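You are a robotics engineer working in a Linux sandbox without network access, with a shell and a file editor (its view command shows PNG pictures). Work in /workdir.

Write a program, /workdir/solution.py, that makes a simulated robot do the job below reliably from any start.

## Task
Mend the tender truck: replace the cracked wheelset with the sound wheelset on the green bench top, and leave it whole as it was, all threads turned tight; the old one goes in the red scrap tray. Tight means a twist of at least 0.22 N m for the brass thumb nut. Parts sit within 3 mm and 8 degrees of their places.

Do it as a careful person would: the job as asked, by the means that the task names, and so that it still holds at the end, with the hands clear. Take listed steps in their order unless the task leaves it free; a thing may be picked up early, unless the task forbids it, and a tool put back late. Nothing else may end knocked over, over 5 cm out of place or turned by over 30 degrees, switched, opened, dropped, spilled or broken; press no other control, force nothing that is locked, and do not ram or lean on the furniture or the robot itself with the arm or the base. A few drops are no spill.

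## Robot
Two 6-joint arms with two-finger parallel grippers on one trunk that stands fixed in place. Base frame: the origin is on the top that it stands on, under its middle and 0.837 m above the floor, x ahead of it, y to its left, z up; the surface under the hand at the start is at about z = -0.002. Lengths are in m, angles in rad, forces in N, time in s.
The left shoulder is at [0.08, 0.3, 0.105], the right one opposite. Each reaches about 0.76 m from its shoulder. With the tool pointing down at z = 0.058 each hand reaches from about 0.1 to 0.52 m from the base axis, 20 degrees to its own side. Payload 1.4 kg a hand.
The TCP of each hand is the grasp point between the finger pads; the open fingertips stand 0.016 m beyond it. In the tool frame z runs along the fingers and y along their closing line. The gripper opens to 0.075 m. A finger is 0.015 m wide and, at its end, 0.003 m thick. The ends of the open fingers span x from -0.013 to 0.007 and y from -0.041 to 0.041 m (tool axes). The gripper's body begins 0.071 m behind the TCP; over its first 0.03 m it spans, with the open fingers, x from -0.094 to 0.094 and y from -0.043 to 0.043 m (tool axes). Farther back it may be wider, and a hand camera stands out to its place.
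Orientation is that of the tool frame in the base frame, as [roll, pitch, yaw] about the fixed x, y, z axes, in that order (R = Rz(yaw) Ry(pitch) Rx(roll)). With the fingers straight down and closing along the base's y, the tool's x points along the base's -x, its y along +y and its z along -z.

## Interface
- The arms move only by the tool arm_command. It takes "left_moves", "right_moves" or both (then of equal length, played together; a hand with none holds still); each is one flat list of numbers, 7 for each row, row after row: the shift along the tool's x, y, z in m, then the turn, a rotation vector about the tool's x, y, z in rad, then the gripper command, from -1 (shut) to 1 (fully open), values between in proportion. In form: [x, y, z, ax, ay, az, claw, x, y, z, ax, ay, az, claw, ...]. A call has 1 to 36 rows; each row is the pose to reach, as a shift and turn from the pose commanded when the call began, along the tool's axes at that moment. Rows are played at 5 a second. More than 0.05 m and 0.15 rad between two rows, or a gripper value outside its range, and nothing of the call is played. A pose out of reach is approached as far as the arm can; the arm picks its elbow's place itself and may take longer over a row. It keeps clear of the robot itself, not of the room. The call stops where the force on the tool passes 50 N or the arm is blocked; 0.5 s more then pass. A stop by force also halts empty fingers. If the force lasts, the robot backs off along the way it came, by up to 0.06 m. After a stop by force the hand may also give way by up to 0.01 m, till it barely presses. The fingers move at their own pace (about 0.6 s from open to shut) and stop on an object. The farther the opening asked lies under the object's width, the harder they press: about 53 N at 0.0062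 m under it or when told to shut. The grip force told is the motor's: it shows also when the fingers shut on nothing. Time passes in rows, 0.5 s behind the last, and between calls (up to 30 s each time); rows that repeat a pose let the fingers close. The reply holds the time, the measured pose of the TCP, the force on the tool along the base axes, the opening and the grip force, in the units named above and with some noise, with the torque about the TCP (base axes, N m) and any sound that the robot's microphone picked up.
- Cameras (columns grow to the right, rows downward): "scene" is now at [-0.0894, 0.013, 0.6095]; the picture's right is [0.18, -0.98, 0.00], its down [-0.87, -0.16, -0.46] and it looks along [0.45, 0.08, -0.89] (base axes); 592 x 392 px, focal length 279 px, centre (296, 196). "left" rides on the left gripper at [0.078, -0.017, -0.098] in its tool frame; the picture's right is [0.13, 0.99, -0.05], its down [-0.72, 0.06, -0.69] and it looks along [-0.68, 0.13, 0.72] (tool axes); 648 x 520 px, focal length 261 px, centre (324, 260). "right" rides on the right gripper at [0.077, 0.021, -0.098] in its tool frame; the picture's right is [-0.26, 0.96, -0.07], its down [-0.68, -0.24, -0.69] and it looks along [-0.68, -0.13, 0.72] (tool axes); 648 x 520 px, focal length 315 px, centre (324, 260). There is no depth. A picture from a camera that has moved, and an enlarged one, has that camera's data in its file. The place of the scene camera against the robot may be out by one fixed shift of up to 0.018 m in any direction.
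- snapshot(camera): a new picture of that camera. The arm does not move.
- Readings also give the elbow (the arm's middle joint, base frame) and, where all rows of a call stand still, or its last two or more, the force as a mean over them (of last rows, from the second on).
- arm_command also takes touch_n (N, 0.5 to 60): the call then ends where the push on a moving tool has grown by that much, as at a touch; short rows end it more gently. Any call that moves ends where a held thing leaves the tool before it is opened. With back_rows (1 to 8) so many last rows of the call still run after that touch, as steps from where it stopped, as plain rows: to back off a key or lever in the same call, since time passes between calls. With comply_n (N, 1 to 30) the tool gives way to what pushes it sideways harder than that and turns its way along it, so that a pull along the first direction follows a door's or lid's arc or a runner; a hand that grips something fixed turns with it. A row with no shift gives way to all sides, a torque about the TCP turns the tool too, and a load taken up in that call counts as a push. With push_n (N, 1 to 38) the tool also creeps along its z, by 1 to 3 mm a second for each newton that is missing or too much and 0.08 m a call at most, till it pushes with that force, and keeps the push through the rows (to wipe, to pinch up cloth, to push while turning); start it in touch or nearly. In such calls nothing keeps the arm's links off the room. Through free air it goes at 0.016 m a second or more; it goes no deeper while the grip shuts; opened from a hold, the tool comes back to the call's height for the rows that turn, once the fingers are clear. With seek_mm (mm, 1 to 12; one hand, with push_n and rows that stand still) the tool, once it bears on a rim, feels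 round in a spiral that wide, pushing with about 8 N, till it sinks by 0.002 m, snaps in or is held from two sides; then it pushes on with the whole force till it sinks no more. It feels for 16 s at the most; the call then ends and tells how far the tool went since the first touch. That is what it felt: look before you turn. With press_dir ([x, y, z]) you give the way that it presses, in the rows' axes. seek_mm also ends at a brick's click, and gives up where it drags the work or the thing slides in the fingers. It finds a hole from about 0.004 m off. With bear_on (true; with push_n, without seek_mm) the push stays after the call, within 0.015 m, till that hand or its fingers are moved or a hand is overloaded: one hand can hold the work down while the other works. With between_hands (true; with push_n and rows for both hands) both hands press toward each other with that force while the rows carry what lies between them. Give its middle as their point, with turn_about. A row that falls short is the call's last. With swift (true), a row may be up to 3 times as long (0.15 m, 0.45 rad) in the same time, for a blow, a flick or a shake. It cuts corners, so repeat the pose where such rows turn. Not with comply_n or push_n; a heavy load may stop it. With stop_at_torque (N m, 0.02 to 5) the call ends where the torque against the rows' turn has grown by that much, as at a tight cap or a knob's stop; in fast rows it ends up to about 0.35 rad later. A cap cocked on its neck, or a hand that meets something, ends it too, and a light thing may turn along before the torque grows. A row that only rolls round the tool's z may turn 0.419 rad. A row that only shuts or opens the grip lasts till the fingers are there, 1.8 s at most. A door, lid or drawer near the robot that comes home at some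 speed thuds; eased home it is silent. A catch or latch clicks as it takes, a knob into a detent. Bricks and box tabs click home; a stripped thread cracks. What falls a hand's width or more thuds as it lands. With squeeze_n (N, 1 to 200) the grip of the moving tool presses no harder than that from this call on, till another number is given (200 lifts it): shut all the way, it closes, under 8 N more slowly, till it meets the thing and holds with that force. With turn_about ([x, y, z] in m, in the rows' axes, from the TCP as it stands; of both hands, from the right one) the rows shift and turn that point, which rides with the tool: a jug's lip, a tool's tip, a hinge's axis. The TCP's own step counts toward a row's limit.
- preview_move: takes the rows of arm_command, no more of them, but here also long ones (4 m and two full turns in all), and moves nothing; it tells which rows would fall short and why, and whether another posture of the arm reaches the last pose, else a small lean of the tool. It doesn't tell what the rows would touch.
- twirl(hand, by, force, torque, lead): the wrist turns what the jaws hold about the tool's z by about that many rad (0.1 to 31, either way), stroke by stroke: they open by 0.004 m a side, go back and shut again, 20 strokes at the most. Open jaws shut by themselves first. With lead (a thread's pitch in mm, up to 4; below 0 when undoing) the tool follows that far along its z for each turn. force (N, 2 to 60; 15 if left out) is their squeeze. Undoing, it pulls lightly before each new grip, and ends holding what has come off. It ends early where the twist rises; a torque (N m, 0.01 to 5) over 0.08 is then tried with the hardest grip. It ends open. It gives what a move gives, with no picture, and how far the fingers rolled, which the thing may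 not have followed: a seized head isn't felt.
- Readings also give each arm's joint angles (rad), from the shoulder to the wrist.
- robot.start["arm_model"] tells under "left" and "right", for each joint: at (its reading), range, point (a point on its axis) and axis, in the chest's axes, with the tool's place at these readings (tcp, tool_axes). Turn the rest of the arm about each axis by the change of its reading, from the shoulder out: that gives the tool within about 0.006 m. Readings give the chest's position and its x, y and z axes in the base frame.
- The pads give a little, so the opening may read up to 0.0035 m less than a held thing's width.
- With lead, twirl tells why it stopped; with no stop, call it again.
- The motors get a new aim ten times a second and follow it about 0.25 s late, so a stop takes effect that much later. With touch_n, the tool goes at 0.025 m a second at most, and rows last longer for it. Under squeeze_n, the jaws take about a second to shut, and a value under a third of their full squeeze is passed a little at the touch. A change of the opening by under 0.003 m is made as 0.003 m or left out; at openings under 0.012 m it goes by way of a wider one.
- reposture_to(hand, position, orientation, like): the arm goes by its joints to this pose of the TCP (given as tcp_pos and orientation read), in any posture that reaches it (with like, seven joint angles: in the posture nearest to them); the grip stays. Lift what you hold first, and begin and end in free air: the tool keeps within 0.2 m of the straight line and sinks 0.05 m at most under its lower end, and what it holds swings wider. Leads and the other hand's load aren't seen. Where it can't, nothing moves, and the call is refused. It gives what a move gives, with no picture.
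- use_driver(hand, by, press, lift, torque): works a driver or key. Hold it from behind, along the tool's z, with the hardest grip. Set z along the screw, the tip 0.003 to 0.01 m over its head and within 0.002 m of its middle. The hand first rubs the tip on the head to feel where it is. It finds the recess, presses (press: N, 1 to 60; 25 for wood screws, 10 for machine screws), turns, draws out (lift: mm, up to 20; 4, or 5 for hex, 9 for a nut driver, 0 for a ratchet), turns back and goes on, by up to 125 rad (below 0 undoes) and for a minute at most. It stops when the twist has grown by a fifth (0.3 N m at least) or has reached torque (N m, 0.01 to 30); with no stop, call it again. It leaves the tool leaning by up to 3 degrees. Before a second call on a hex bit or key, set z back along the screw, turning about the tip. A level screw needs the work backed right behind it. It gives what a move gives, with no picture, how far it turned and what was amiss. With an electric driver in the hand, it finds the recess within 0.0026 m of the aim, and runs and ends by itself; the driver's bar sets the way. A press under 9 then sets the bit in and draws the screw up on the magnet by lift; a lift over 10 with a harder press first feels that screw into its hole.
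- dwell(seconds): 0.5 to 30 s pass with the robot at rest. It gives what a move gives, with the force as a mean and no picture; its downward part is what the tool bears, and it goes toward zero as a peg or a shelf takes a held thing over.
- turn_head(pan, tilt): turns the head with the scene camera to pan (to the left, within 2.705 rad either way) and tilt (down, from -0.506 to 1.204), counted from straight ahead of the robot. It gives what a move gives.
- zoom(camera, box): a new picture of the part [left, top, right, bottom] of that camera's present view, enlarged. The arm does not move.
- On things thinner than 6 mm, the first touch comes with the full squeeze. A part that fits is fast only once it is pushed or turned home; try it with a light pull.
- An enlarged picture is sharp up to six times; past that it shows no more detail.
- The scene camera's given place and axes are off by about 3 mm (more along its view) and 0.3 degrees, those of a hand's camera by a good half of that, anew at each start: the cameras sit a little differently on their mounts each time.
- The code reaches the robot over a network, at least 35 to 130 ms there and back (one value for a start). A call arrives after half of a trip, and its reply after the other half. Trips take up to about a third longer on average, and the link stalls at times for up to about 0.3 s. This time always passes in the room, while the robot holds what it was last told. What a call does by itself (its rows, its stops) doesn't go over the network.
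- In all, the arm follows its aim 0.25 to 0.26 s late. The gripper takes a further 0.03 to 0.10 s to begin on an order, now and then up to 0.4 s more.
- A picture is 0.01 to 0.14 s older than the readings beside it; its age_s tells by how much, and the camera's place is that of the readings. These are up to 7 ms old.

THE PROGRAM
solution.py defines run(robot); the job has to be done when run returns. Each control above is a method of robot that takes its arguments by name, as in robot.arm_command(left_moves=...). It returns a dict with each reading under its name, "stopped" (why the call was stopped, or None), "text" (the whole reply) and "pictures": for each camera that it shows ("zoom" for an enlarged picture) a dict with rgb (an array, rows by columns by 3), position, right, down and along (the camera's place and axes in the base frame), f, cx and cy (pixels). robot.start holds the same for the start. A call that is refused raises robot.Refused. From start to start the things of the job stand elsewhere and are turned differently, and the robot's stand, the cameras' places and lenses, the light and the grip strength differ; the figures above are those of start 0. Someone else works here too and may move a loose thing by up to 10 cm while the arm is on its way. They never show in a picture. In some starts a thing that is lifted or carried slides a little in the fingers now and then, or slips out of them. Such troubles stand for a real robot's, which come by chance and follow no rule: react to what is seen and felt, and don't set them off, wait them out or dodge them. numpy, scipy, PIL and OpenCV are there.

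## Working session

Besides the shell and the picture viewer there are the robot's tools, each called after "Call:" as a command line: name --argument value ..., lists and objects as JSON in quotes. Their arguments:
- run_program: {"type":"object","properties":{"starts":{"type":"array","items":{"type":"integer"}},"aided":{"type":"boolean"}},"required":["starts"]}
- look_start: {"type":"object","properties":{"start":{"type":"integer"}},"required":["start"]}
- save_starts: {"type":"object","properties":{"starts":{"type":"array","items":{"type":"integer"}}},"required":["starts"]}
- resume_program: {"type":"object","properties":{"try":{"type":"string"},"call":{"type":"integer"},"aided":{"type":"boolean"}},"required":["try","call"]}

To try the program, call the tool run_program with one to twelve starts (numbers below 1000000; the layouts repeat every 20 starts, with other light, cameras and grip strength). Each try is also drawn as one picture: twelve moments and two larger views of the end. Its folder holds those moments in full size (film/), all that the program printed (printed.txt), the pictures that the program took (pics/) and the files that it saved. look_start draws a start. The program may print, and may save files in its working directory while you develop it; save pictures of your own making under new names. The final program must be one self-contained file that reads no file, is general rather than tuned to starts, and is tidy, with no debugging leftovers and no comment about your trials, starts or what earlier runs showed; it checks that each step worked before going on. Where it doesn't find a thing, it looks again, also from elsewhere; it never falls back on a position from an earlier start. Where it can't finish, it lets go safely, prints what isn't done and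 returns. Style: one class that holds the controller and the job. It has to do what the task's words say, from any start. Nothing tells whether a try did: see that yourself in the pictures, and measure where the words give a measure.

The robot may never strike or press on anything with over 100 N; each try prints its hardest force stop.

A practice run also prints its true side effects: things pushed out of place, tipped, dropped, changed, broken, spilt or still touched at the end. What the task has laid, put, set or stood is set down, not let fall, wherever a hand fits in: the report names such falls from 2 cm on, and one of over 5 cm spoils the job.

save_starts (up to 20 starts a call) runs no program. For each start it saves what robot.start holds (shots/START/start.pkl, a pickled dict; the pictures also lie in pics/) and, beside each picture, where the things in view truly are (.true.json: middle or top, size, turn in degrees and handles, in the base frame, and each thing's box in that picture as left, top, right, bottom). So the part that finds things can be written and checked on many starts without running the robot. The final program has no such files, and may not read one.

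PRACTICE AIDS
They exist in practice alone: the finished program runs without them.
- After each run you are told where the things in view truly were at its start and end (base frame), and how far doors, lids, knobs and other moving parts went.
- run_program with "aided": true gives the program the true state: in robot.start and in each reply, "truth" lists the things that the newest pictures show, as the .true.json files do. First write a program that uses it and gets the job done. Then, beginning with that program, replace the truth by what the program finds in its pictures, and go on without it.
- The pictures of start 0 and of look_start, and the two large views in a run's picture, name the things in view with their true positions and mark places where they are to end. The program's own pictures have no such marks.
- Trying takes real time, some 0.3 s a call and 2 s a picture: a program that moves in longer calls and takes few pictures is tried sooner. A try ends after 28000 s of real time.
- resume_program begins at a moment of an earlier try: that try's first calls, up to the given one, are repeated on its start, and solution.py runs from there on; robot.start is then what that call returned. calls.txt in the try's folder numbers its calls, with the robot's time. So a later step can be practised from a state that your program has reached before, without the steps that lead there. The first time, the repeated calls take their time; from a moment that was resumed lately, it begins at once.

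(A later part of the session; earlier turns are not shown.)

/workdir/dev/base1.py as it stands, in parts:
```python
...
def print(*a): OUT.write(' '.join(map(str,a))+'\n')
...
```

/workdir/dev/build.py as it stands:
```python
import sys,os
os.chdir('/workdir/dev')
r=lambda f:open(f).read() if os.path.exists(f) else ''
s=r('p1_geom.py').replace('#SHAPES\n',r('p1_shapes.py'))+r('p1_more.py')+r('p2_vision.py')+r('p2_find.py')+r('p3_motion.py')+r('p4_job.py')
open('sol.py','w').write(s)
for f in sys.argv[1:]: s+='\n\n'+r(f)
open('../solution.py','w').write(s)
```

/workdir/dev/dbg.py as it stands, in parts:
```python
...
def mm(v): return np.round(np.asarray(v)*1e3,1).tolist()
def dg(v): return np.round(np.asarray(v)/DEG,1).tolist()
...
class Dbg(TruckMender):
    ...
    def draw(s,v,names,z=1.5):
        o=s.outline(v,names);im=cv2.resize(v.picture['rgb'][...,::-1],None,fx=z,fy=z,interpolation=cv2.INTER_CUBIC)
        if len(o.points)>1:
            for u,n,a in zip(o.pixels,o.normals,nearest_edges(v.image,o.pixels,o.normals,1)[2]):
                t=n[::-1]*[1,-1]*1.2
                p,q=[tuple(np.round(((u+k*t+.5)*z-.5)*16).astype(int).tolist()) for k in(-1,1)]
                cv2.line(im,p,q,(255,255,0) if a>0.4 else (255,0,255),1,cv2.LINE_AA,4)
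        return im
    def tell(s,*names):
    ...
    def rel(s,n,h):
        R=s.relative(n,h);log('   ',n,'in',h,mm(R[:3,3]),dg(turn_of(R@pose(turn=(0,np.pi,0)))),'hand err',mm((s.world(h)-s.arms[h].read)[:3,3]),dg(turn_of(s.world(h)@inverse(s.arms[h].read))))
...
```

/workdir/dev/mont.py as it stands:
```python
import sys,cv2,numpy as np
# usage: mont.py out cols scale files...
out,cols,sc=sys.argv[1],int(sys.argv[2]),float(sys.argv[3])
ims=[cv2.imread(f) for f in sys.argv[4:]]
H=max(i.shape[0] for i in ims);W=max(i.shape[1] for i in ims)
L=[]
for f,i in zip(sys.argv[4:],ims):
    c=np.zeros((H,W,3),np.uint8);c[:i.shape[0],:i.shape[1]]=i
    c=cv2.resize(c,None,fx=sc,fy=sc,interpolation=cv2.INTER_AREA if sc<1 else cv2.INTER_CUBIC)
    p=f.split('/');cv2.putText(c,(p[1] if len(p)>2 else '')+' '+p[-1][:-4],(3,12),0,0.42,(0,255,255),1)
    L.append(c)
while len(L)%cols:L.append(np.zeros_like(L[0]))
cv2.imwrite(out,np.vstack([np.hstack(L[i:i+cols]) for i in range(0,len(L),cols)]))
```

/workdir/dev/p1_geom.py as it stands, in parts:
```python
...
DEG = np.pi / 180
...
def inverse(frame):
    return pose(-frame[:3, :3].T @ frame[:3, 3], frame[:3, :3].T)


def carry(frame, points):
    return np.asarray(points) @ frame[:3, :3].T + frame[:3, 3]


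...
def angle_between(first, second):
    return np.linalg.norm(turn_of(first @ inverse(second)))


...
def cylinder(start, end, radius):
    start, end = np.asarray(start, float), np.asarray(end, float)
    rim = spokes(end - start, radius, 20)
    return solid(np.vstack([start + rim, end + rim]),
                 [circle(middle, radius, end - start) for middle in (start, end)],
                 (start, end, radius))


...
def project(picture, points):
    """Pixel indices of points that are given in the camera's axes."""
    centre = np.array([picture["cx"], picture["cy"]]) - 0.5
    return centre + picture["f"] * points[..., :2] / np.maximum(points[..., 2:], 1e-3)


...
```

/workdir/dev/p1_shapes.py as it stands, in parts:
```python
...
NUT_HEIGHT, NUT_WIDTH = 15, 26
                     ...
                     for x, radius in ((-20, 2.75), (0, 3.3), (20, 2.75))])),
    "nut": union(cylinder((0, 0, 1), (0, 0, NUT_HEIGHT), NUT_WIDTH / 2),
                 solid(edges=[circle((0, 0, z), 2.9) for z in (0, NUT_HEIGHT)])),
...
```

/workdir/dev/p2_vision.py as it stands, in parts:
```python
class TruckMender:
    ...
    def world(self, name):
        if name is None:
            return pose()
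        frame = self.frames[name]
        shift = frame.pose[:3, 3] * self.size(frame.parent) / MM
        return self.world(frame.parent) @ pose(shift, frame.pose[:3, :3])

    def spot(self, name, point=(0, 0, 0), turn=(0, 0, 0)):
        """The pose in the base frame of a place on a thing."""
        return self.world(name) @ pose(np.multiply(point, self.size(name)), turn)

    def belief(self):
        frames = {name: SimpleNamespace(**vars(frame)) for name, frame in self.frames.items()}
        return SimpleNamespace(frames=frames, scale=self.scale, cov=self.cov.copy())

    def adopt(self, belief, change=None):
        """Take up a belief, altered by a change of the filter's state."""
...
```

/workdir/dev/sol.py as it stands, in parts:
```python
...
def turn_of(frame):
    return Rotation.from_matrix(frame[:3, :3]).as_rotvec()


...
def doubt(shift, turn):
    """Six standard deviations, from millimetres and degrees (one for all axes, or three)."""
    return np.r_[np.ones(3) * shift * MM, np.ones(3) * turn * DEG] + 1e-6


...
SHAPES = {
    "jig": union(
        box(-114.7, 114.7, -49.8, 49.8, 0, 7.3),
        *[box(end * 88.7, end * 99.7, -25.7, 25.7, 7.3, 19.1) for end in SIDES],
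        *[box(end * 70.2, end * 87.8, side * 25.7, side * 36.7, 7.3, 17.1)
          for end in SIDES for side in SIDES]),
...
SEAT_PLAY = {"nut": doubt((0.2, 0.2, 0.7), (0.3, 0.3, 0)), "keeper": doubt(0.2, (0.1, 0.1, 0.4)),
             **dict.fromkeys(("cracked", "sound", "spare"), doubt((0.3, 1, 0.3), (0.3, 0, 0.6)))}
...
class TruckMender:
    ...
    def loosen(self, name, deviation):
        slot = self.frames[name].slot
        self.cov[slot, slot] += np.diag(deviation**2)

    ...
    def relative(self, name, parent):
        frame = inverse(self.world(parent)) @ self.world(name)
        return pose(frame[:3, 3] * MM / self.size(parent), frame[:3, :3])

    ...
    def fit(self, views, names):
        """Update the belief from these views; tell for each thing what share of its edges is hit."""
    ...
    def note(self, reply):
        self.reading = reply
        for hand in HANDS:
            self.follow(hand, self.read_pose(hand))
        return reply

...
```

```bash
cd /workdir/runs/008_start1; cat out.txt | cut -c1-200 | sed 's/arm_c //; s/, / /g' | head -90; tail -2 out.txt
```

```text
1 2s l n8 aim[267.8 318.0 180.8]  at [269.0 317.7 181.6] F [1.0 0.1 1.6] Tz 0.04 gap 75.1 0.1 q [1.44 -0.07]  
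   fit@2 left left=0.86 s=1.0000
[-0.9 -1.8 3.5]
3 4s r n7 aim[267.8 -318.0 180.8]  at [267.7 -318.5 180.0] F [2.0 -0.1 1.7] Tz -0.04 gap 75.1 0.1 q [1.44 -0.08]  
   fit@4 right right=0.95 s=1.0000
[-0.3 -2.1 -0.5]
   fit@8 scene+scene plates=0.99 bench=0.99 s=1.0000
   fit@10 scene jig=0.93 truck=0.60 nut=0.85 keeper=0.95 cracked=0.79 sound=0.82 s=0.9834
True
    truck in truck [0.0 0.0 0.0] [0.0 0.0 0.0] | true [0.283 -0.043 0.036] -92.0 0 err [-1.0 0.4 4.3] scale 0.9834 true 0.9886 bench -0.0 [-0.005]
    nut in truck [-0.0 -0.0 8.9] [-0.0 -0.0 -0.0] | true [0.283 -0.043 0.067] -92.0 0 err [-1.0 0.4 3.7]
    keeper in truck [-0.0 -0.0 0.0] [0.0 -0.0 -0.0] | true [0.283 -0.043 0.055] -92.0 0 err [-1.0 0.4 4.0]
    cracked in truck [54.0 -0.0 -5.4] [0.1 0.0 0.1] | true [0.281 -0.096 0.046] -92.0 0 err [-1.1 0.3 3.2]
   fit@13 scene spare=0.74 s=0.9833
   fit@13 scene spare=0.51 s=0.9834
   fit@13 scene spare=0.74 s=0.9833
True
    spare in truck [194.3 -99.5 -27.4] [-0.1 0.6 -158.7] | true [0.177 -0.231 0.024] -71.0 11 err [-0.2 1.2 3.7]
14 15s r n15 aim[281.9 -42.6 122.2]  at [280.9 -44.3 123.6] F [-0.4 -0.2 0.9] Tz 0.05 gap 75.1 0.1 q [1.38 0.89]  
   fit@15 right right=0.91 s=0.9833
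   fit@16 right+scene jig=0.89 truck=0.61 nut=0.83 keeper=0.91 cracked=0.74 sound=0.79 s=0.9825
    nut in right [2.0 11.5 60.3] [-2.5 1.1 82.1] hand err [2.4 -7.7 0.1] [-2.3 1.0 -2.2]
    nut in truck [-0.0 -0.0 8.8] [-0.0 0.0 0.0] | true [0.283 -0.043 0.067] -92.0 0 err [-1.2 0.4 3.6]
17 17s r n1 aim[281.9 -42.6 122.2]  at [281.5 -43.4 123.7] F [0.9 0.0 0.2] Tz 0.0 gap 40.0 0.1 q [1.38 0.9]  
18 18s r n3 aim[279.4 -34.9 98.0]  at [280.3 -36.1 97.6] F [1.5 0.0 1.6] Tz -0.04 gap 40.0 0.0 q [1.24 0.88]  
   fit@19 right right=0.81 s=0.9825
   fit@20 right+scene jig=0.86 truck=0.60 nut=0.82 keeper=0.93 cracked=0.74 sound=0.78 s=0.9821
    nut in right [1.0 2.3 34.2] [-0.7 0.5 83.6] hand err [2.1 -8.4 -0.1] [-2.5 1.1 -2.3]
    nut in truck [-0.0 0.0 8.9] [-0.1 0.0 0.0] | true [0.283 -0.043 0.067] -92.0 0 err [-1.2 0.4 3.6]
21 20s r n2 aim[279.7 -34.2 82.3]  at [280.5 -35.4 82.7] F [-1.7 -1.6 -0.3] Tz -0.02 gap 40.0 0.0 q [1.18 0.88]  
22 21s r n1 aim[279.0 -33.2 82.0]  at [280.1 -33.9 82.7] F [0.0 0.3 1.0] Tz 0.01 gap 40.0 0.1 q [1.17 0.88]  
23 22s r n1 aim[278.6 -33.4 81.7]  at [279.1 -34.7 81.3] F [0.6 1.4 0.4] Tz 0.03 gap 40.0 0.1 q [1.17 0.88]  
24 22s r n1 aim[279.1 -33.0 82.4]  at [278.8 -34.7 81.4] F [1.4 0.4 0.9] Tz 0.02 gap 40.0 0.1 q [1.17 0.88]  
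25 23s r n1 aim[279.8 -32.6 83.2]  at [278.9 -34.8 81.3] F [-0.3 0.3 0.0] Tz -0.03 gap 40.0 0.1 q [1.17 0.88]  
26 24s r n1 aim[280.4 -32.1 84.0]  at [280.3 -34.2 83.1] F [-1.1 -1.3 -0.9] Tz 0.0 gap 40.0 0.1 q [1.18 0.88]  
   fit@27 right right=0.80 s=0.9821
   fit@28 right+scene jig=0.85 truck=0.60 nut=0.86 keeper=0.93 cracked=0.74 sound=0.74 s=0.9819
    nut in right [0.5 -0.0 19.8] [-0.0 0.3 84.0] hand err [2.1 -8.4 -0.3] [-2.4 1.1 -2.2]
    nut in truck [-0.0 0.0 8.9] [-0.1 0.0 -0.0] | true [0.283 -0.043 0.067] -92.0 0 err [-1.2 0.4 3.6]
    truck in truck [0.0 0.0 0.0] [0.0 0.0 0.0] | true [0.283 -0.043 0.036] -92.0 0 err [-1.3 0.4 4.3] scale 0.9819 true 0.9886 bench 0.0 [-0.005]
   SAVED 28
29 26s r n1 aim[280.0 -32.1 83.3]  at [280.3 -33.9 83.2] F [-0.7 0.2 0.9] Tz 0.0 gap 40.0 0.0 q [1.18 0.88]  
30 26s r n1 aim[279.5 -32.3 82.7]  at [280.3 -34.0 83.1] F [-0.9 1.0 -0.1] Tz 0.01 gap 40.0 0.1 q [1.18 0.88]  
31 27s r n1 aim[278.9 -32.5 82.2]  at [279.5 -33.6 82.5] F [0.9 0.2 0.4] Tz 0.0 gap 40.0 0.0 q [1.17 0.88]  
32 28s r n1 aim[279.0 -33.0 82.1]  at [279.5 -33.9 82.4] F [1.3 2.0 -0.1] Tz -0.01 gap 40.0 0.1 q [1.17 0.88]  
33 29s r n1 aim[279.0 -33.0 82.1] {'squeeze_n': 40} at [279.2 -34.1 81.8] F [0.7 0.8 1.0] Tz -0.08 gap 24.4 38.6 q [1.17 0.88]  
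34 30s r n4 aim[279.0 -33.0 82.1]  at [279.7 -34.1 81.4] F [-0.7 -0.9 -0.2] Tz -0.04 gap 24.4 38.8 q [1.19 -0.01]  
35 32s r n4 aim[279.0 -33.0 82.1]  at [280.8 -31.8 82.2] F [0.4 -0.1 0.1] Tz -0.06 gap 24.4 38.8 q [1.17 -0.91]  
   fit@36 right right=0.65 s=0.9819
   fit@37 right+scene jig=0.84 truck=0.57 nut=0.55 keeper=0.72 cracked=0.63 sound=0.66 s=0.9818
    nut in right [-1.9 -0.0 20.1] [-2.6 -4.2 -162.5] hand err [0.2 -13.4 1.8] [-0.6 -1.8 -2.8]
    nut in truck [-0.0 -0.1 9.6] [-0.1 0.0 0.0] | true [0.283 -0.042 0.067] 22.0 0 err [-1.3 -0.3 4.3]
38 33s r n1 aim[279.0 -33.0 82.1]  at [280.3 -32.8 81.4] F [2.1 0.3 -0.3] Tz -0.03 gap 39.4 0.1 q [1.17 -0.91]  
39 35s r n7 aim[279.0 -33.0 82.1]  at [278.8 -32.2 80.0] F [2.3 1.1 0.8] Tz 0.04 gap 39.4 0.1 q [1.17 0.87]  
   fit@40 right right=0.75 s=0.9818
   fit@41 right+scene jig=0.84 truck=0.59 nut=0.80 keeper=0.91 cracked=0.72 sound=0.74 s=0.9817
    nut in right [-2.5 -1.7 15.9] [-0.4 -0.1 84.8] hand err [1.1 -7.8 -0.4] [-2.4 1.3 -2.0]
    nut in truck [-0.0 -0.0 9.5] [-0.1 0.0 0.0] | true [0.283 -0.043 0.067] 22.0 0 err [-1.3 0.7 4.2]
42 37s r n1 aim[280.6 -34.5 83.2]  at [280.2 -34.1 81.6] F [1.2 2.3 1.0] Tz 0.02 gap 39.4 0.0 q [1.17 0.87]  
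43 38s r n1 aim[281.0 -34.9 84.5]  at [280.3 -34.5 81.7] F [0.6 1.3 0.6] Tz -0.01 gap 39.4 0.1 q [1.17 0.87]  
44 39s r n1 aim[281.3 -34.9 85.7]  at [280.4 -34.8 81.7] F [-1.6 -0.2 -1.8] Tz 0.02 gap 39.4 0.1 q [1.17 0.87]  
45 39s r n1 aim[281.5 -34.7 86.9]  at [280.2 -35.1 82.5] F [0.1 -0.1 -1.5] Tz 0.03 gap 39.4 0.0 q [1.17 0.87]  
46 40s r n1 aim[281.8 -34.2 87.4]  at [281.0 -34.4 84.4] F [-0.3 -1.0 -0.8] Tz 0.01 gap 39.4 0.1 q [1.18 0.87]  
47 41s r n1 aim[281.6 -34.3 86.4]  at [280.9 -33.8 84.6] F [2.1 3.0 1.5] Tz 0.03 gap 39.4 0.0 q [1.18 0.87]  
48 42s r n1 aim[281.6 -34.3 86.4] {'squeeze_n': 40} at [280.8 -34.8 84.5] F [-2.7 -1.9 0.0] Tz 0.01 gap 24.6 35.5 q [1.18 0.87]  
49 43s r n4 aim[281.6 -34.3 86.4]  at [281.0 -34.1 83.9] F [1.7 2.5 0.7] Tz -0.09 gap 24.6 35.9 q [1.21 -0.01]  
50 45s r n4 aim[281.6 -34.3 86.4]  at [280.8 -31.6 85.2] F [2.9 4.3 1.7] Tz -0.07 gap 24.6 35.7 q [1.17 -0.92]  
   fit@51 right right=0.75 s=0.9817
   fit@52 right+scene jig=0.84 truck=0.54 nut=0.55 keeper=0.64 cracked=0.63 sound=0.60 s=0.9816
    nut in right [-0.8 -0.0 21.8] [-2.4 -5.0 -162.0] hand err [-0.7 -12.2 1.1] [-1.0 -2.3 -2.6]
    nut in truck [-0.1 -0.1 10.3] [-0.1 0.0 0.0] | true [0.283 -0.043 0.068] 136.0 0 err [-1.5 0.5 4.0]
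53 46s r n1 aim[281.6 -34.3 86.4]  at [281.3 -32.3 84.9] F [0.8 1.7 0.2] Tz -0.03 gap 39.7 0.1 q [1.18 -0.92]  
54 48s r n7 aim[281.6 -34.3 86.4]  at [280.7 -34.2 85.2] F [-0.8 0.3 0.9] Tz 0.06 gap 39.7 0.1 q [1.19 0.87]  
   fit@55 right right=0.83 s=0.9816
   fit@56 right+scene jig=0.85 truck=0.57 nut=0.79 keeper=0.83 cracked=0.74 sound=0.73 s=0.9815
    nut in right [-0.2 -0.9 20.2] [-0.5 0.2 84.2] hand err [0.9 -7.2 -0.6] [-2.6 1.2 -2.0]
    nut in truck [-0.1 -0.1 10.2] [-0.1 0.0 0.0] | true [0.283 -0.043 0.068] 136.0 0 err [-1.4 0.4 3.8]
57 50s r n1 aim[281.5 -35.2 85.4]  at [280.2 -35.3 83.3] F [0.4 0.6 0.0] Tz 0.0 gap 39.7 0.1 q [1.18 0.87]  
58 51s r n1 aim[281.9 -35.2 86.0]  at [280.3 -35.5 83.3] F [0.1 0.3 0.8] Tz 0.0 gap 39.7 0.1 q [1.18 0.87]  
59 52s r n1 aim[282.2 -35.1 86.5]  at [281.2 -36.3 83.7] F [-0.7 -0.7 0.0] Tz 0.04 gap 39.7 0.1 q [1.18 0.87]  
60 52s r n1 aim[281.7 -34.4 86.7]  at [281.5 -35.4 84.5] F [-0.6 -0.8 -1.3] Tz 0.05 gap 39.7 0.2 q [1.18 0.87]  
61 53s r n1 aim[281.0 -34.3 86.3]  at [281.2 -35.0 84.5] F [0.6 0.6 -0.4] Tz 0.05 gap 39.7 0.0 q [1.18 0.87]  
62 54s r n1 aim[281.0 -34.3 86.3] {'squeeze_n': 40} at [280.6 -34.6 84.6] F [0.0 -1.3 -0.7] Tz 0.04 gap 24.4 37.7 q [1.18 0.87]  
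63 56s r n4 aim[281.0 -34.3 86.3]  at [281.1 -33.5 84.7] F [2.3 3.3 0.6] Tz -0.07 gap 24.4 37.1 q [1.2 -0.01]  
64 57s r n4 aim[281.0 -34.3 86.3]  at [281.3 -31.8 85.4] F [2.8 6.5 2.0] Tz -0.04 gap 24.4 37.6 q [1.18 -0.91]  
   fit@65 right right=0.72 s=0.9815
   fit@66 right+scene jig=0.85 truck=0.61 nut=0.61 keeper=0.65 cracked=0.66 sound=0.67 s=0.9815
    nut in right [-0.5 0.2 22.0] [-2.7 -4.3 -162.7] hand err [-0.8 -12.4 1.2] [-1.1 -2.2 -2.7]
    nut in truck [-0.1 -0.1 10.7] [-0.1 0.0 0.0] | true [0.283 -0.043 0.068] -111.0 0 err [-1.5 0.2 4.3]
67 59s r n1 aim[281.0 -34.3 86.3]  at [280.7 -33.0 84.9] F [0.3 0.0 0.1] Tz 0.0 gap 39.4 0.1 q [1.17 -0.92]  
   SAVED 102
real 108 s
```

```bash
cd /workdir/runs/008_start1; python3 ../../dev/mont.py /tmp/a.png 2 0.8 f066_0r.jpg f066_1s.jpg f065_0r.jpg f027_0r.jpg
```

```text
(no output)
```

View /tmp/a.png

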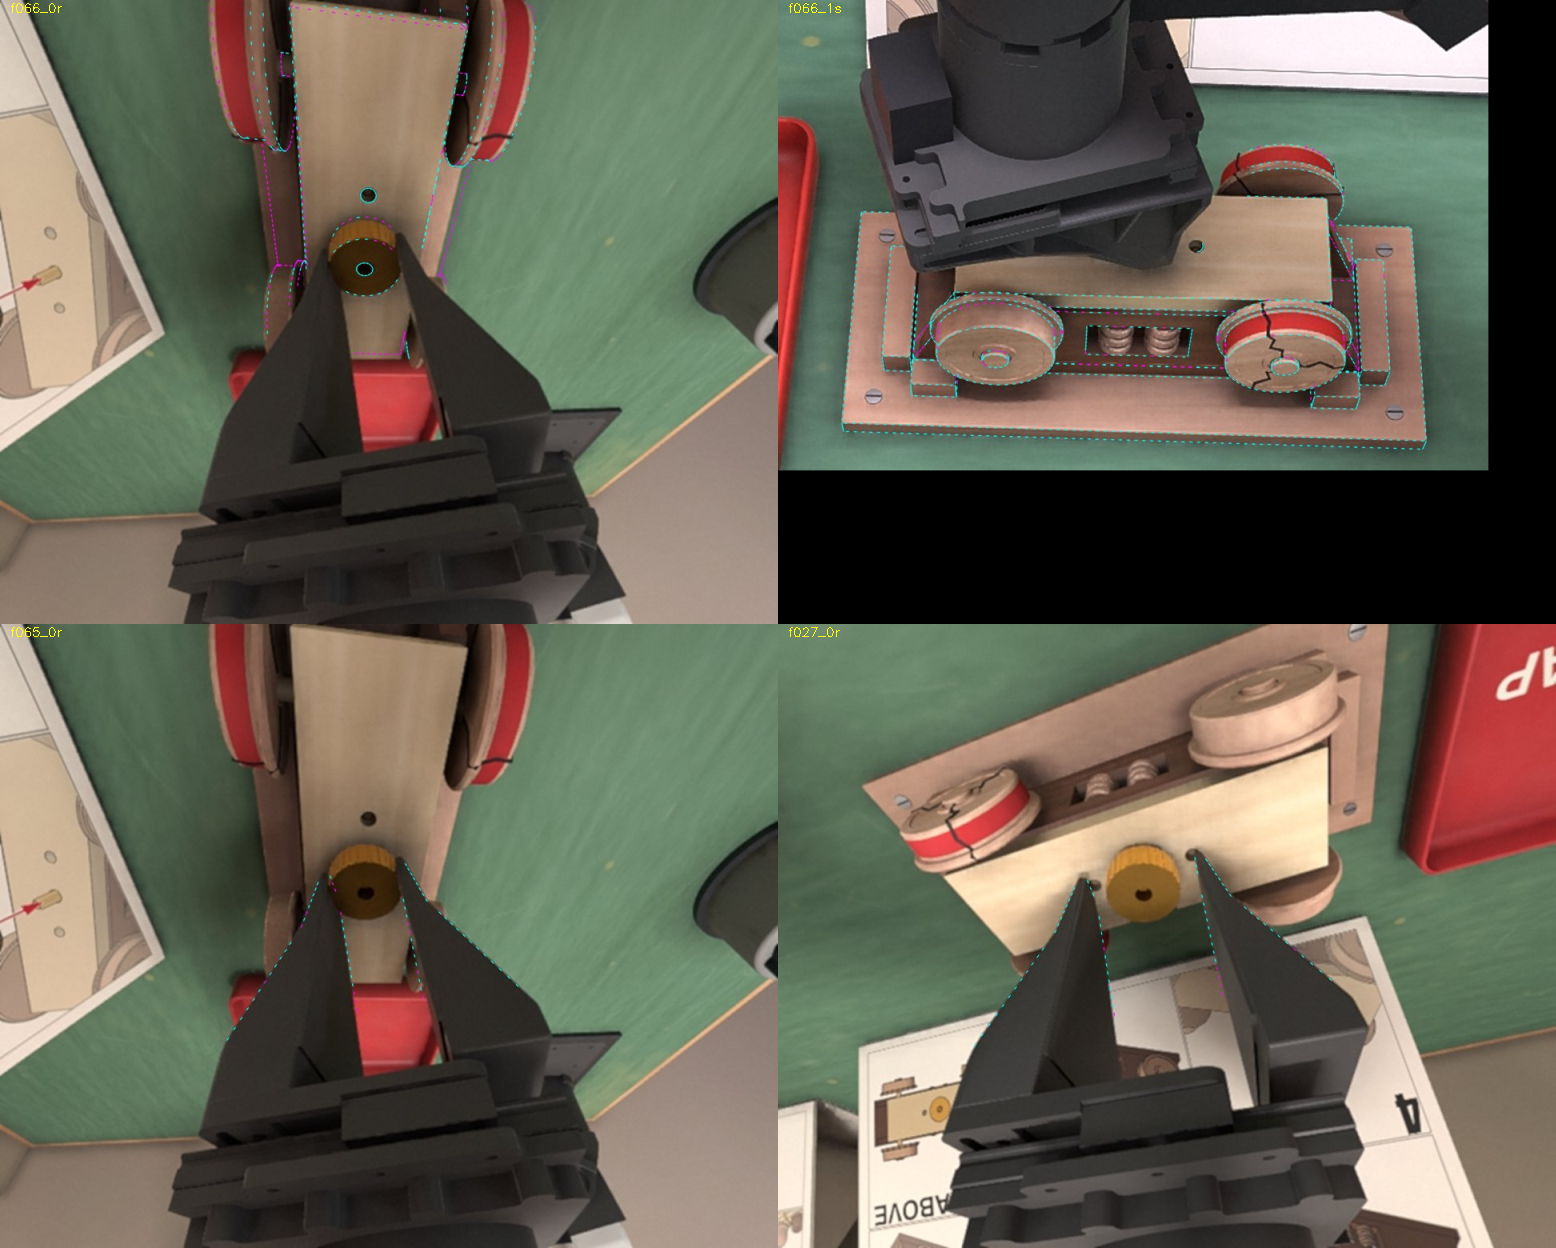

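```bash
cd /workdir/dev; cat > replay.py <<'E'
# offline access to a run: load(run) -> tape with pictures; state(run,n) -> Dbg object; view(m,tape,n)
import pickle,glob,os,sys
os.makedirs('/tmp/rp',exist_ok=True);os.chdir('/tmp/rp')
exec(open('/workdir/dev/sol.py').read());exec(open('/workdir/dev/dbg.py').read())
def log(*a):print(*a)
def load(run):
    d=glob.glob('/workdir/runs/%s*'%run)[0];tape=pickle.load(open(d+'/tape.pkl','rb'))
    files=[f for f in sorted(glob.glob(d+'/pics/*.png'),key=lambda f:int(os.path.basename(f).split('_')[0])) if '/000_' not in f]
    k=0
    for i,(n,a,r) in enumerate(tape):
        for c,p in r['pictures'].items():
            if i==0:p['file']=d+'/pics/000_%s.png'%c
            elif k<len(files):p['file']=files[k];k+=1
    return tape
def pic(p):
    return {**p,'rgb':cv2.imread(p['file'])[...,::-1].copy()}
class Fake:
    Refused=Exception;n=0;truth=None
    def zoom(s,**k):return {'pictures':{'zoom':s.p}}
    def snapshot(s,camera):return {'pictures':{camera:s.p}}
def state(run,n):
    d=glob.glob('/workdir/runs/%s*'%run)[0]
    m=Dbg.__new__(Dbg);vars(m).update(pickle.load(open(d+'/state%d.pkl'%n,'rb')));m.robot=Fake()
    for k,f in m.frames.items():
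        if k in SHAPES:f.shape=SHAPES[k]
    return m
def fresh(tape):
    F=Fake();r=tape[0][2];F.start={**r,'pictures':{c:pic(p) for c,p in r['pictures'].items()}};return Dbg(F)
def view(m,tape,n,off=0):
    for j in range(n-off,-1,-1):
        if 'left_tcp_pos' in tape[j][2]:
            if m.reading is not tape[j][2]: m.note(tape[j][2])
            break
    name,a,r=tape[n-off];m.robot.p=pic(list(r['pictures'].values())[0]);m.robot.n=n;m.robot.truth=r.get('truth')
    return m.view(a['camera'])
E
cat > t3.py <<'E'
exec(open('replay.py').read())
T=load('008');h='right'
for n in (36,51,65):
  for rep in range(3):
    m=state('008',28);m.random=np.random.default_rng(rep);names=['jig','truck',*m.seats]
    v=view(m,T,n);s=view(m,T,n+1)
    m.loosen('nut',doubt((.1,.1,2),0));m.loosen('truck',doubt((.6,.6,.3),(.5,.2,.4)));m.loosen('keeper',doubt((.4,.4,.1),(0,0,1)))
    for k in('cracked','sound'):m.loosen(k,SEAT_PLAY[k])
    m.fit([s,v],names);m.rel('nut',h)
  m.tell('nut','keeper');R=m.relative('truck','jig');print(mm(R[:3,3]),dg(turn_of(R)))
E
OMP_NUM_THREADS=1 python3 t3.py
```

```text
   fit@37 scene+right jig=0.84 truck=0.61 nut=0.60 keeper=0.70 cracked=0.67 sound=0.73 s=0.9819
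    nut in right [-1.8, 0.0, 20.1] [-2.6, -3.6, -162.3] hand err [0.2, -13.4, 1.9] [-0.7, -1.8, -2.6]
   fit@37 scene+right jig=0.84 truck=0.61 nut=0.59 keeper=0.71 cracked=0.67 sound=0.73 s=0.9819
    nut in right [-1.8, 0.0, 20.1] [-2.6, -3.6, -162.3] hand err [0.2, -13.4, 1.9] [-0.7, -1.8, -2.7]
   fit@37 scene+right jig=0.84 truck=0.62 nut=0.62 keeper=0.71 cracked=0.67 sound=0.73 s=0.9819
    nut in right [-1.8, 0.0, 20.0] [-2.8, -3.7, -162.3] hand err [0.2, -13.4, 1.9] [-0.6, -1.9, -2.7]
    nut in truck [-0.0, -0.0, 10.0] [-0.1, 0.0, 0.0] | true [0.283, -0.042, 0.067] 22.0 0 err [-1.3, -0.4, 4.6]
    keeper in truck [-0.1, 0.0, -0.0] [0.0, -0.0, 0.2] | true [0.283, -0.042, 0.055] -92.0 0 err [-1.2, -0.3, 3.9]
[-0.2, 0.5, 55.5] [0.4, -0.0, 0.0]
   fit@52 scene+right jig=0.85 truck=0.59 nut=0.68 keeper=0.80 cracked=0.67 sound=0.68 s=0.9819
    nut in right [-0.5, 0.2, 21.6] [-2.5, -3.8, -162.1] hand err [-0.4, -12.2, 1.0] [-1.0, -2.0, -2.6]
   fit@52 scene+right jig=0.85 truck=0.59 nut=0.68 keeper=0.80 cracked=0.67 sound=0.68 s=0.9819
    nut in right [-0.5, 0.2, 21.6] [-2.4, -3.9, -162.0] hand err [-0.4, -12.2, 1.1] [-1.0, -2.0, -2.6]
   fit@52 scene+right jig=0.85 truck=0.58 nut=0.71 keeper=0.82 cracked=0.67 sound=0.69 s=0.9819
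    nut in right [-0.5, 0.2, 21.5] [-2.5, -3.5, -162.2] hand err [-0.3, -12.2, 0.6] [-1.1, -1.8, -2.7]
    nut in truck [-0.0, -0.0, 10.0] [-0.1, 0.0, -0.0] | true [0.283, -0.043, 0.068] 136.0 0 err [-1.6, 0.1, 3.6]
    keeper in truck [0.3, 0.1, -0.0] [0.0, -0.0, 0.1] | true [0.283, -0.043, 0.055] -92.0 0 err [-1.3, -0.2, 3.8]
[0.3, 0.3, 55.4] [0.5, 0.1, 0.1]
   fit@66 scene+right jig=0.85 truck=0.64 nut=0.70 keeper=0.81 cracked=0.65 sound=0.69 s=0.9819
    nut in right [0.3, 0.3, 21.4] [-2.8, -3.2, -162.7] hand err [-0.7, -11.9, 0.5] [-1.1, -1.9, -2.8]
   fit@66 scene+right jig=0.85 truck=0.68 nut=0.67 keeper=0.66 cracked=0.68 sound=0.69 s=0.9819
    nut in right [-0.4, 0.1, 22.3] [-2.9, -3.3, -162.5] hand err [-0.7, -12.7, 1.7] [-1.0, -1.9, -2.6]
   fit@66 scene+right jig=0.85 truck=0.65 nut=0.73 keeper=0.80 cracked=0.65 sound=0.69 s=0.9819
    nut in right [0.2, 0.4, 21.4] [-2.8, -3.1, -162.7] hand err [-0.6, -11.9, 0.6] [-1.1, -1.8, -2.8]
    nut in truck [-0.0, -0.0, 10.6] [-0.1, 0.0, 0.0] | true [0.283, -0.043, 0.068] -111.0 0 err [-1.5, 0.0, 4.2]
    keeper in truck [0.2, -0.0, -0.1] [0.0, -0.0, 0.2] | true [0.283, -0.043, 0.055] -92.0 0 err [-1.4, -0.2, 3.8]
[0.3, 0.4, 55.4] [0.4, 0.1, 0.1]
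```

```bash
cd /workdir/dev; cat > t3.py <<'E'
exec(open('replay.py').read())
T=load('008');h='right'
for n in (36,65):
    m=state('008',28);names=['jig','truck',*m.seats]
    v=view(m,T,n);s=view(m,T,n+1)
    m.loosen('nut',doubt((.1,.1,2),0));m.loosen('truck',doubt((.6,.6,.3),(.5,.2,.4)));m.loosen('keeper',doubt((.4,.4,.1),(0,0,1)))
    for k in('cracked','sound'):m.loosen(k,SEAT_PLAY[k])
    c=m.cov.copy()
    for i in range(5):
        m.cov=c.copy();m.fit([s,v],names);m.rel('nut',h)
    m.tell('nut','keeper');R=m.relative('truck','jig');print(mm(R[:3,3]),dg(turn_of(R)))
im=m.draw(v,names,3)[0:1000,450:1450];im2=m.draw(s,names,3)[150:1150,100:1700];cv2.imwrite('/tmp/a.png',np.hstack([im,im2[:,600:]]))
E
OMP_NUM_THREADS=1 python3 t3.py
```

```text
   fit@37 scene+right jig=0.84 truck=0.60 nut=0.62 keeper=0.80 cracked=0.66 sound=0.73 s=0.9819
    nut in right [-1.1, 0.2, 19.1] [-2.2, -3.4, -162.4] hand err [0.2, -12.5, 1.1] [-1.0, -1.7, -2.7]
   fit@37 scene+right jig=0.84 truck=0.61 nut=0.77 keeper=0.85 cracked=0.70 sound=0.72 s=0.9819
    nut in right [-1.0, 0.4, 18.8] [-1.7, -2.3, -162.4] hand err [0.5, -12.2, 0.7] [-1.5, -1.1, -2.7]
   fit@37 scene+right jig=0.88 truck=0.55 nut=0.76 keeper=0.87 cracked=0.72 sound=0.76 s=0.9819
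    nut in right [-0.7, 0.2, 18.4] [-1.2, -0.3, -162.0] hand err [0.7, -11.9, -0.1] [-2.1, 0.3, -2.3]
   fit@37 scene+right jig=0.92 truck=0.54 nut=0.72 keeper=0.91 cracked=0.70 sound=0.78 s=0.9818
    nut in right [-0.6, 0.1, 18.2] [-0.7, 0.4, -161.9] hand err [0.9, -11.7, -0.6] [-2.5, 0.7, -2.3]
   fit@37 scene+right jig=0.92 truck=0.56 nut=0.72 keeper=0.90 cracked=0.70 sound=0.78 s=0.9818
    nut in right [-0.6, 0.1, 18.2] [-0.7, 0.5, -161.9] hand err [0.9, -11.6, -0.7] [-2.5, 0.7, -2.3]
    nut in truck [-0.0, 0.2, 9.0] [-0.1, -0.1, -0.0] | true [0.283, -0.042, 0.067] 22.0 0 err [-1.3, -0.5, 3.7]
    keeper in truck [-0.2, 0.2, -0.1] [-0.0, 0.1, 0.3] | true [0.283, -0.042, 0.055] -92.0 0 err [-1.2, -0.3, 3.9]
[-0.1, 0.4, 55.5] [0.5, 0.0, -0.0]
   fit@66 scene+right jig=0.85 truck=0.64 nut=0.72 keeper=0.81 cracked=0.65 sound=0.69 s=0.9819
    nut in right [0.2, 0.3, 21.4] [-2.8, -3.2, -162.7] hand err [-0.6, -11.9, 0.6] [-1.1, -1.8, -2.8]
   fit@66 scene+right jig=0.85 truck=0.63 nut=0.78 keeper=0.79 cracked=0.68 sound=0.68 s=0.9819
    nut in right [0.2, 0.4, 21.3] [-2.1, -2.5, -162.6] hand err [-0.4, -11.8, 0.4] [-1.6, -1.5, -2.6]
   fit@66 scene+right jig=0.86 truck=0.53 nut=0.75 keeper=0.89 cracked=0.71 sound=0.75 s=0.9819
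    nut in right [0.5, 0.1, 20.8] [-1.3, -0.4, -162.1] hand err [-0.3, -11.3, -1.0] [-2.3, -0.1, -2.1]
   fit@66 scene+right jig=0.93 truck=0.57 nut=0.72 keeper=0.90 cracked=0.71 sound=0.75 s=0.9819
    nut in right [0.5, 0.0, 20.7] [-1.3, 0.6, -162.1] hand err [0.1, -11.3, -1.2] [-2.5, 0.7, -2.0]
   fit@66 scene+right jig=0.94 truck=0.58 nut=0.72 keeper=0.90 cracked=0.71 sound=0.75 s=0.9819
    nut in right [0.5, 0.0, 20.7] [-1.3, 0.7, -162.1] hand err [0.1, -11.2, -1.2] [-2.5, 0.8, -2.1]
    nut in truck [-0.1, 0.1, 9.4] [-0.1, -0.1, -0.0] | true [0.283, -0.043, 0.068] -111.0 0 err [-1.2, -0.0, 3.1]
    keeper in truck [0.1, -0.2, -0.1] [0.0, 0.0, 0.5] | true [0.283, -0.043, 0.055] -92.0 0 err [-1.4, -0.2, 3.7]
[0.4, 0.5, 55.4] [0.3, 0.2, 0.0]
```

View /tmp/a.png

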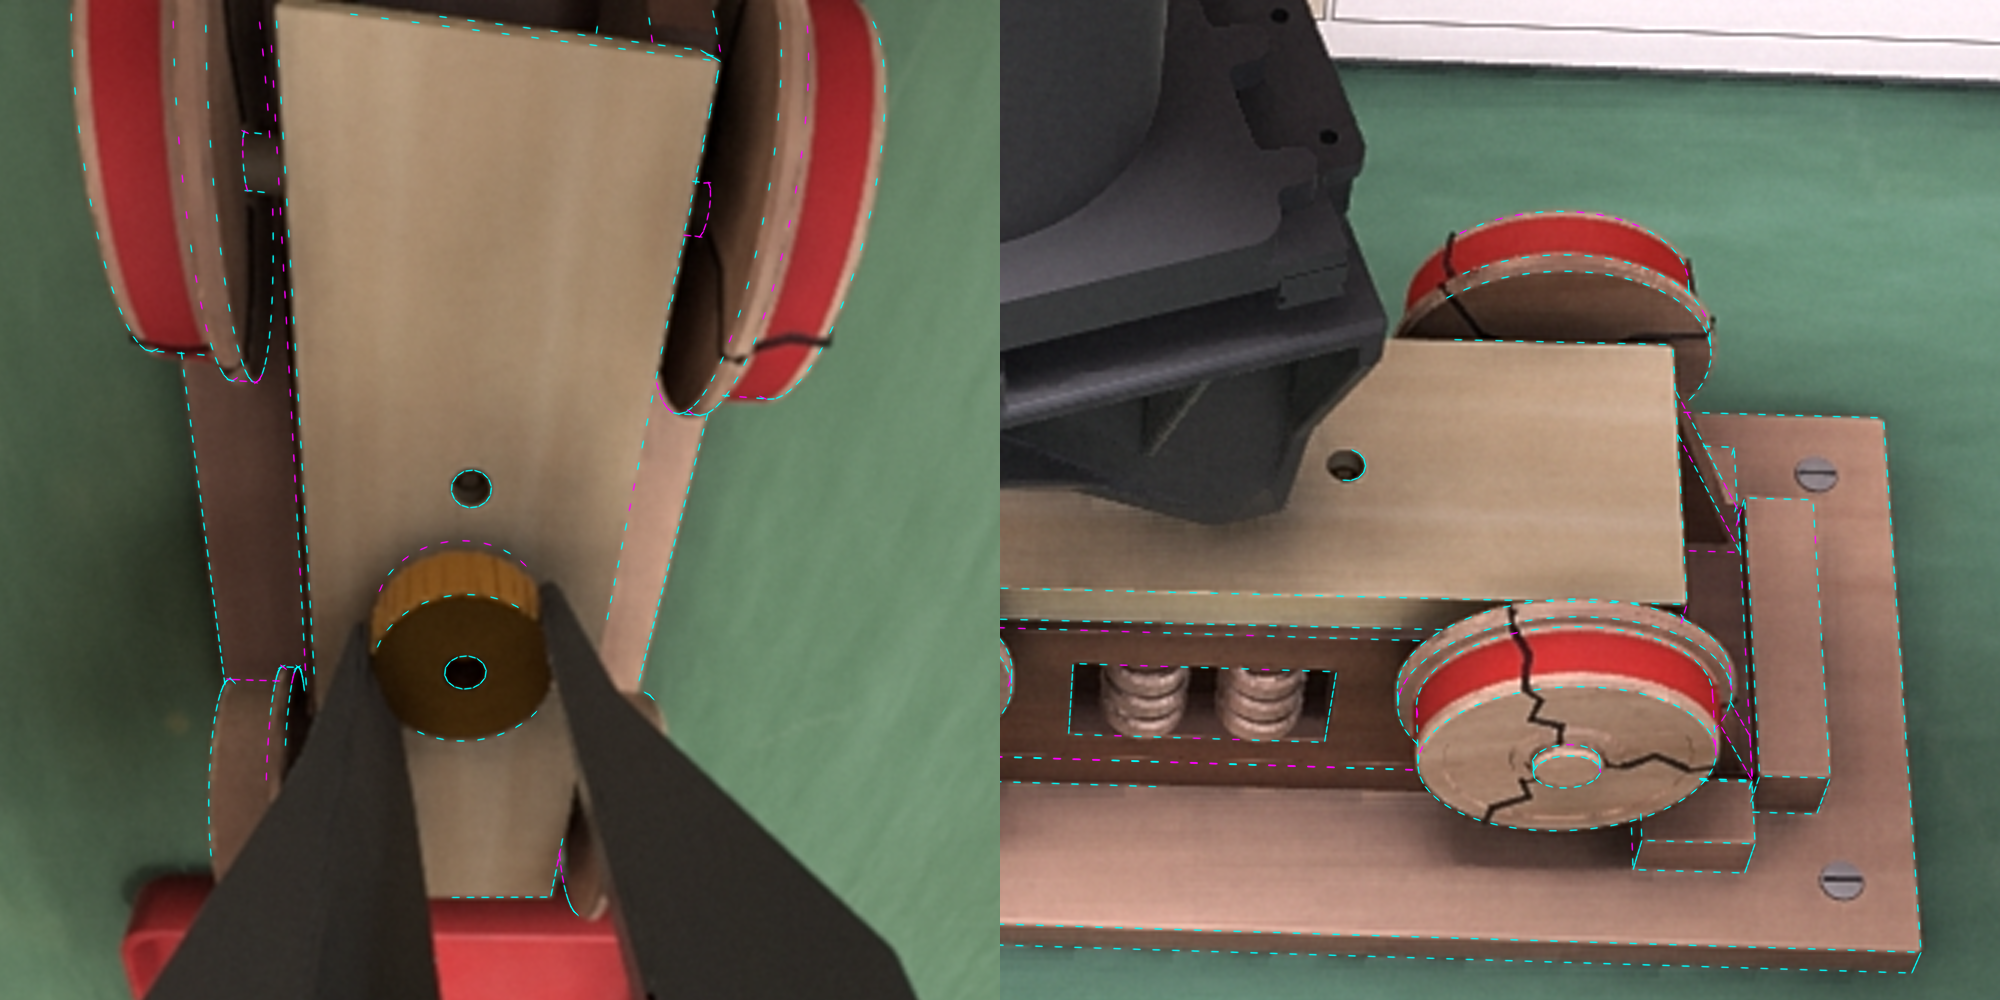

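```bash
cd /workdir/dev; cat > t3.py <<'E'
exec(open('replay.py').read())
T=load('008');h='right'
ims=[]
for n in (15,19,27,101,10,20,28,102):
    m=state('008',28);v=view(m,T,n)
    c=project(v.picture,carry(inverse(m.world(v.eye)),m.spot('nut',(0,0,7))[:3,3])).astype(int)
    ims.append(cv2.resize(v.picture['rgb'][c[1]-55:c[1]+55,c[0]-55:c[0]+55,::-1],None,fx=4,fy=4,interpolation=cv2.INTER_CUBIC))
cv2.imwrite('/tmp/a.png',np.vstack([np.hstack(ims[:4]),np.hstack(ims[4:])]))
print([t for t in T[10][2]['truth'] if 'nut' in t['name']])
E
OMP_NUM_THREADS=1 python3 t3.py; ls ../runs/006_start2/pics ../runs/004_start0/pics | grep png | tr '\n' ' '
```

```text
[{'name': 'brass thumb nut', 'centre': [0.283, -0.043, 0.067], 'size': [0.026, 0.026, 0.015], 'yaw': -92.0, 'tilt': 0, 'foot_top_z': [0.06, 0.074]}, {'name': 'walnut tender truck', 'centre': [0.283, -0.043, 0.036], 'size': [0.174, 0.049, 0.066], 'yaw': -92.0, 'tilt': 0, 'foot_top_z': [0.003, 0.07]}]
000_left.png 000_right.png 000_scene.png 004_scene.png 011_right.png 012_zoom.png 014_right.png 015_zoom.png 017_right.png 018_zoom.png 019_scene.png 056_right.png 057_zoom.png 059_right.png 060_zoom.png 000_left.png 000_right.png 000_scene.png 002_scene.png 005_right.png 006_zoom.png 007_zoom.png 012_zoom.png 013_left.png 014_zoom.png 017_zoom.png 018_left.png 019_zoom.png 021_zoom.png 022_left.png 023_zoom.png 
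```

View /tmp/a.png

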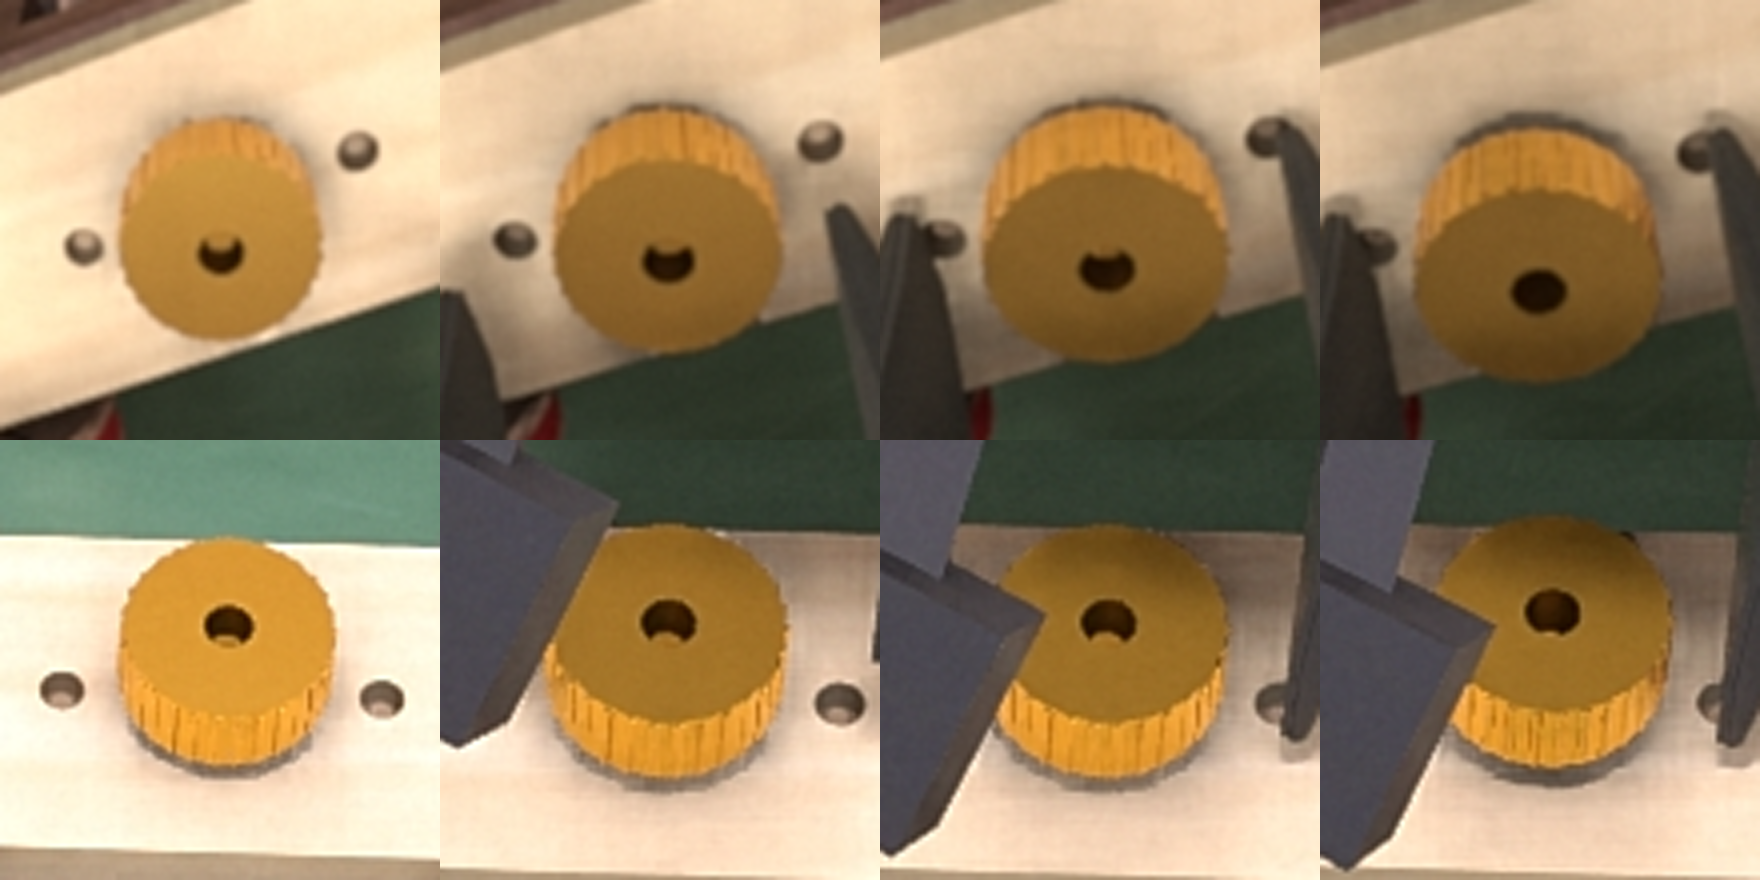

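```bash
cd /workdir/dev; python3 - <<'E'
s=open('p1_shapes.py').read()
s=s.replace("cylinder((0, 0, 1), (0, 0, NUT_HEIGHT)","cylinder((0, 0, 3), (0, 0, NUT_HEIGHT)")
open('p1_shapes.py','w').write(s)
E
python3 build.py dbg.py x2.py
cat > bench_make.py <<'E'
exec(open('replay.py').read())
T=load('008');h='right';Dbg.DRAW=False;out=[]
log=lambda *a:None
for n in (15,19,27,36,40,51,65,101):
    m=state('008',28);names=['jig','truck',*m.seats]
    v=view(m,T,n);s=view(m,T,n+1)
    m.loosen('nut',doubt((.1,.1,2),0));m.loosen('truck',doubt((.6,.6,.3),(.5,.2,.4)));m.loosen('keeper',doubt((.4,.4,.1),(0,0,1)))
    for k in('cracked','sound'):m.loosen(k,SEAT_PLAY[k])
    c=m.cov.copy()
    for i in range(7):
        m.cov=c.copy();q=m.fit([s,v],names)
    print(n,np.round(list(q.values()),2),mm(m.relative('nut','truck')[:3,3]),mm((m.world(h)-m.arms[h].read)[:3,3]),dg(turn_of(m.world(h)@inverse(m.arms[h].read))))
    out.append((m.belief(),v,names))
pickle.dump(out,open('/workdir/dev/bench.pkl','wb'))
E
cat > bench.py <<'E'
exec(open('replay.py').read())
Dbg.DRAW=False;log=lambda *a:None
m=state('008',28);B=pickle.load(open('/workdir/dev/bench.pkl','rb'));rg=np.random.default_rng(1)
for sd in ((1.5,.4),(4,1),(6,2.5)):
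  res=[];t=time.time();N=0
  for b,v,names in B:
    ok=0
    for k in range(8):
        m.adopt(b);h=v.camera;R0=m.relative('truck',h);ch=np.zeros(len(b.cov));ch[m.frames[h].slot]=rg.normal(size=6)*doubt(*sd)
        m.adopt(b,ch);m.loosen(h,doubt(*sd));q=m.fit([v],names);R=m.relative('truck',h);N+=1
        ok+=np.linalg.norm((R-R0)[:3,3])<0.0007 and angle_between(R,R0)<0.8*DEG
    res.append(int(ok))
  print(sd,res,sum(res),'/',N,'%.2fs'%((time.time()-t)/N))
E
export OMP_NUM_THREADS=1; python3 bench_make.py; python3 bench.py
```

```text
15 [0.89 0.68 0.82 0.91 0.74 0.79] [-0.0, 0.2, 9.1] [2.2, -7.8, -0.0] [-2.3, 1.0, -2.3]
19 [0.86 0.66 0.81 0.96 0.75 0.79] [-0.1, 0.2, 9.1] [2.0, -8.4, -0.2] [-2.5, 1.1, -2.3]
27 [0.85 0.63 0.86 0.93 0.74 0.75] [0.0, 0.3, 9.1] [2.1, -8.4, -0.2] [-2.5, 1.0, -2.3]
36 [0.92 0.57 0.8  0.89 0.7  0.78] [-0.1, 0.2, 8.9] [1.0, -11.6, -0.7] [-2.5, 0.8, -2.3]
40 [0.84 0.58 0.81 0.93 0.76 0.75] [-0.1, 0.3, 9.4] [1.0, -7.6, -0.3] [-2.5, 1.1, -2.0]
51 [0.93 0.58 0.86 0.9  0.71 0.76] [-0.1, 0.1, 9.1] [0.6, -11.5, -1.1] [-2.4, 0.9, -2.1]
65 [0.94 0.58 0.87 0.9  0.71 0.75] [-0.1, 0.1, 9.4] [0.2, -11.2, -1.3] [-2.5, 0.8, -2.1]
101 [0.86 0.63 0.82 0.92 0.76 0.75] [0.0, 0.2, 11.0] [0.8, -7.4, -0.3] [-2.5, 1.0, -1.9]
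(1.5, 0.4) [8, 8, 8, 8, 8, 8, 8, 8] 64 / 64 0.38s
(4, 1) [8, 8, 8, 8, 8, 7, 6, 8] 61 / 64 0.40s
(6, 2.5) [7, 7, 7, 7, 6, 4, 8, 8] 54 / 64 0.40s
```

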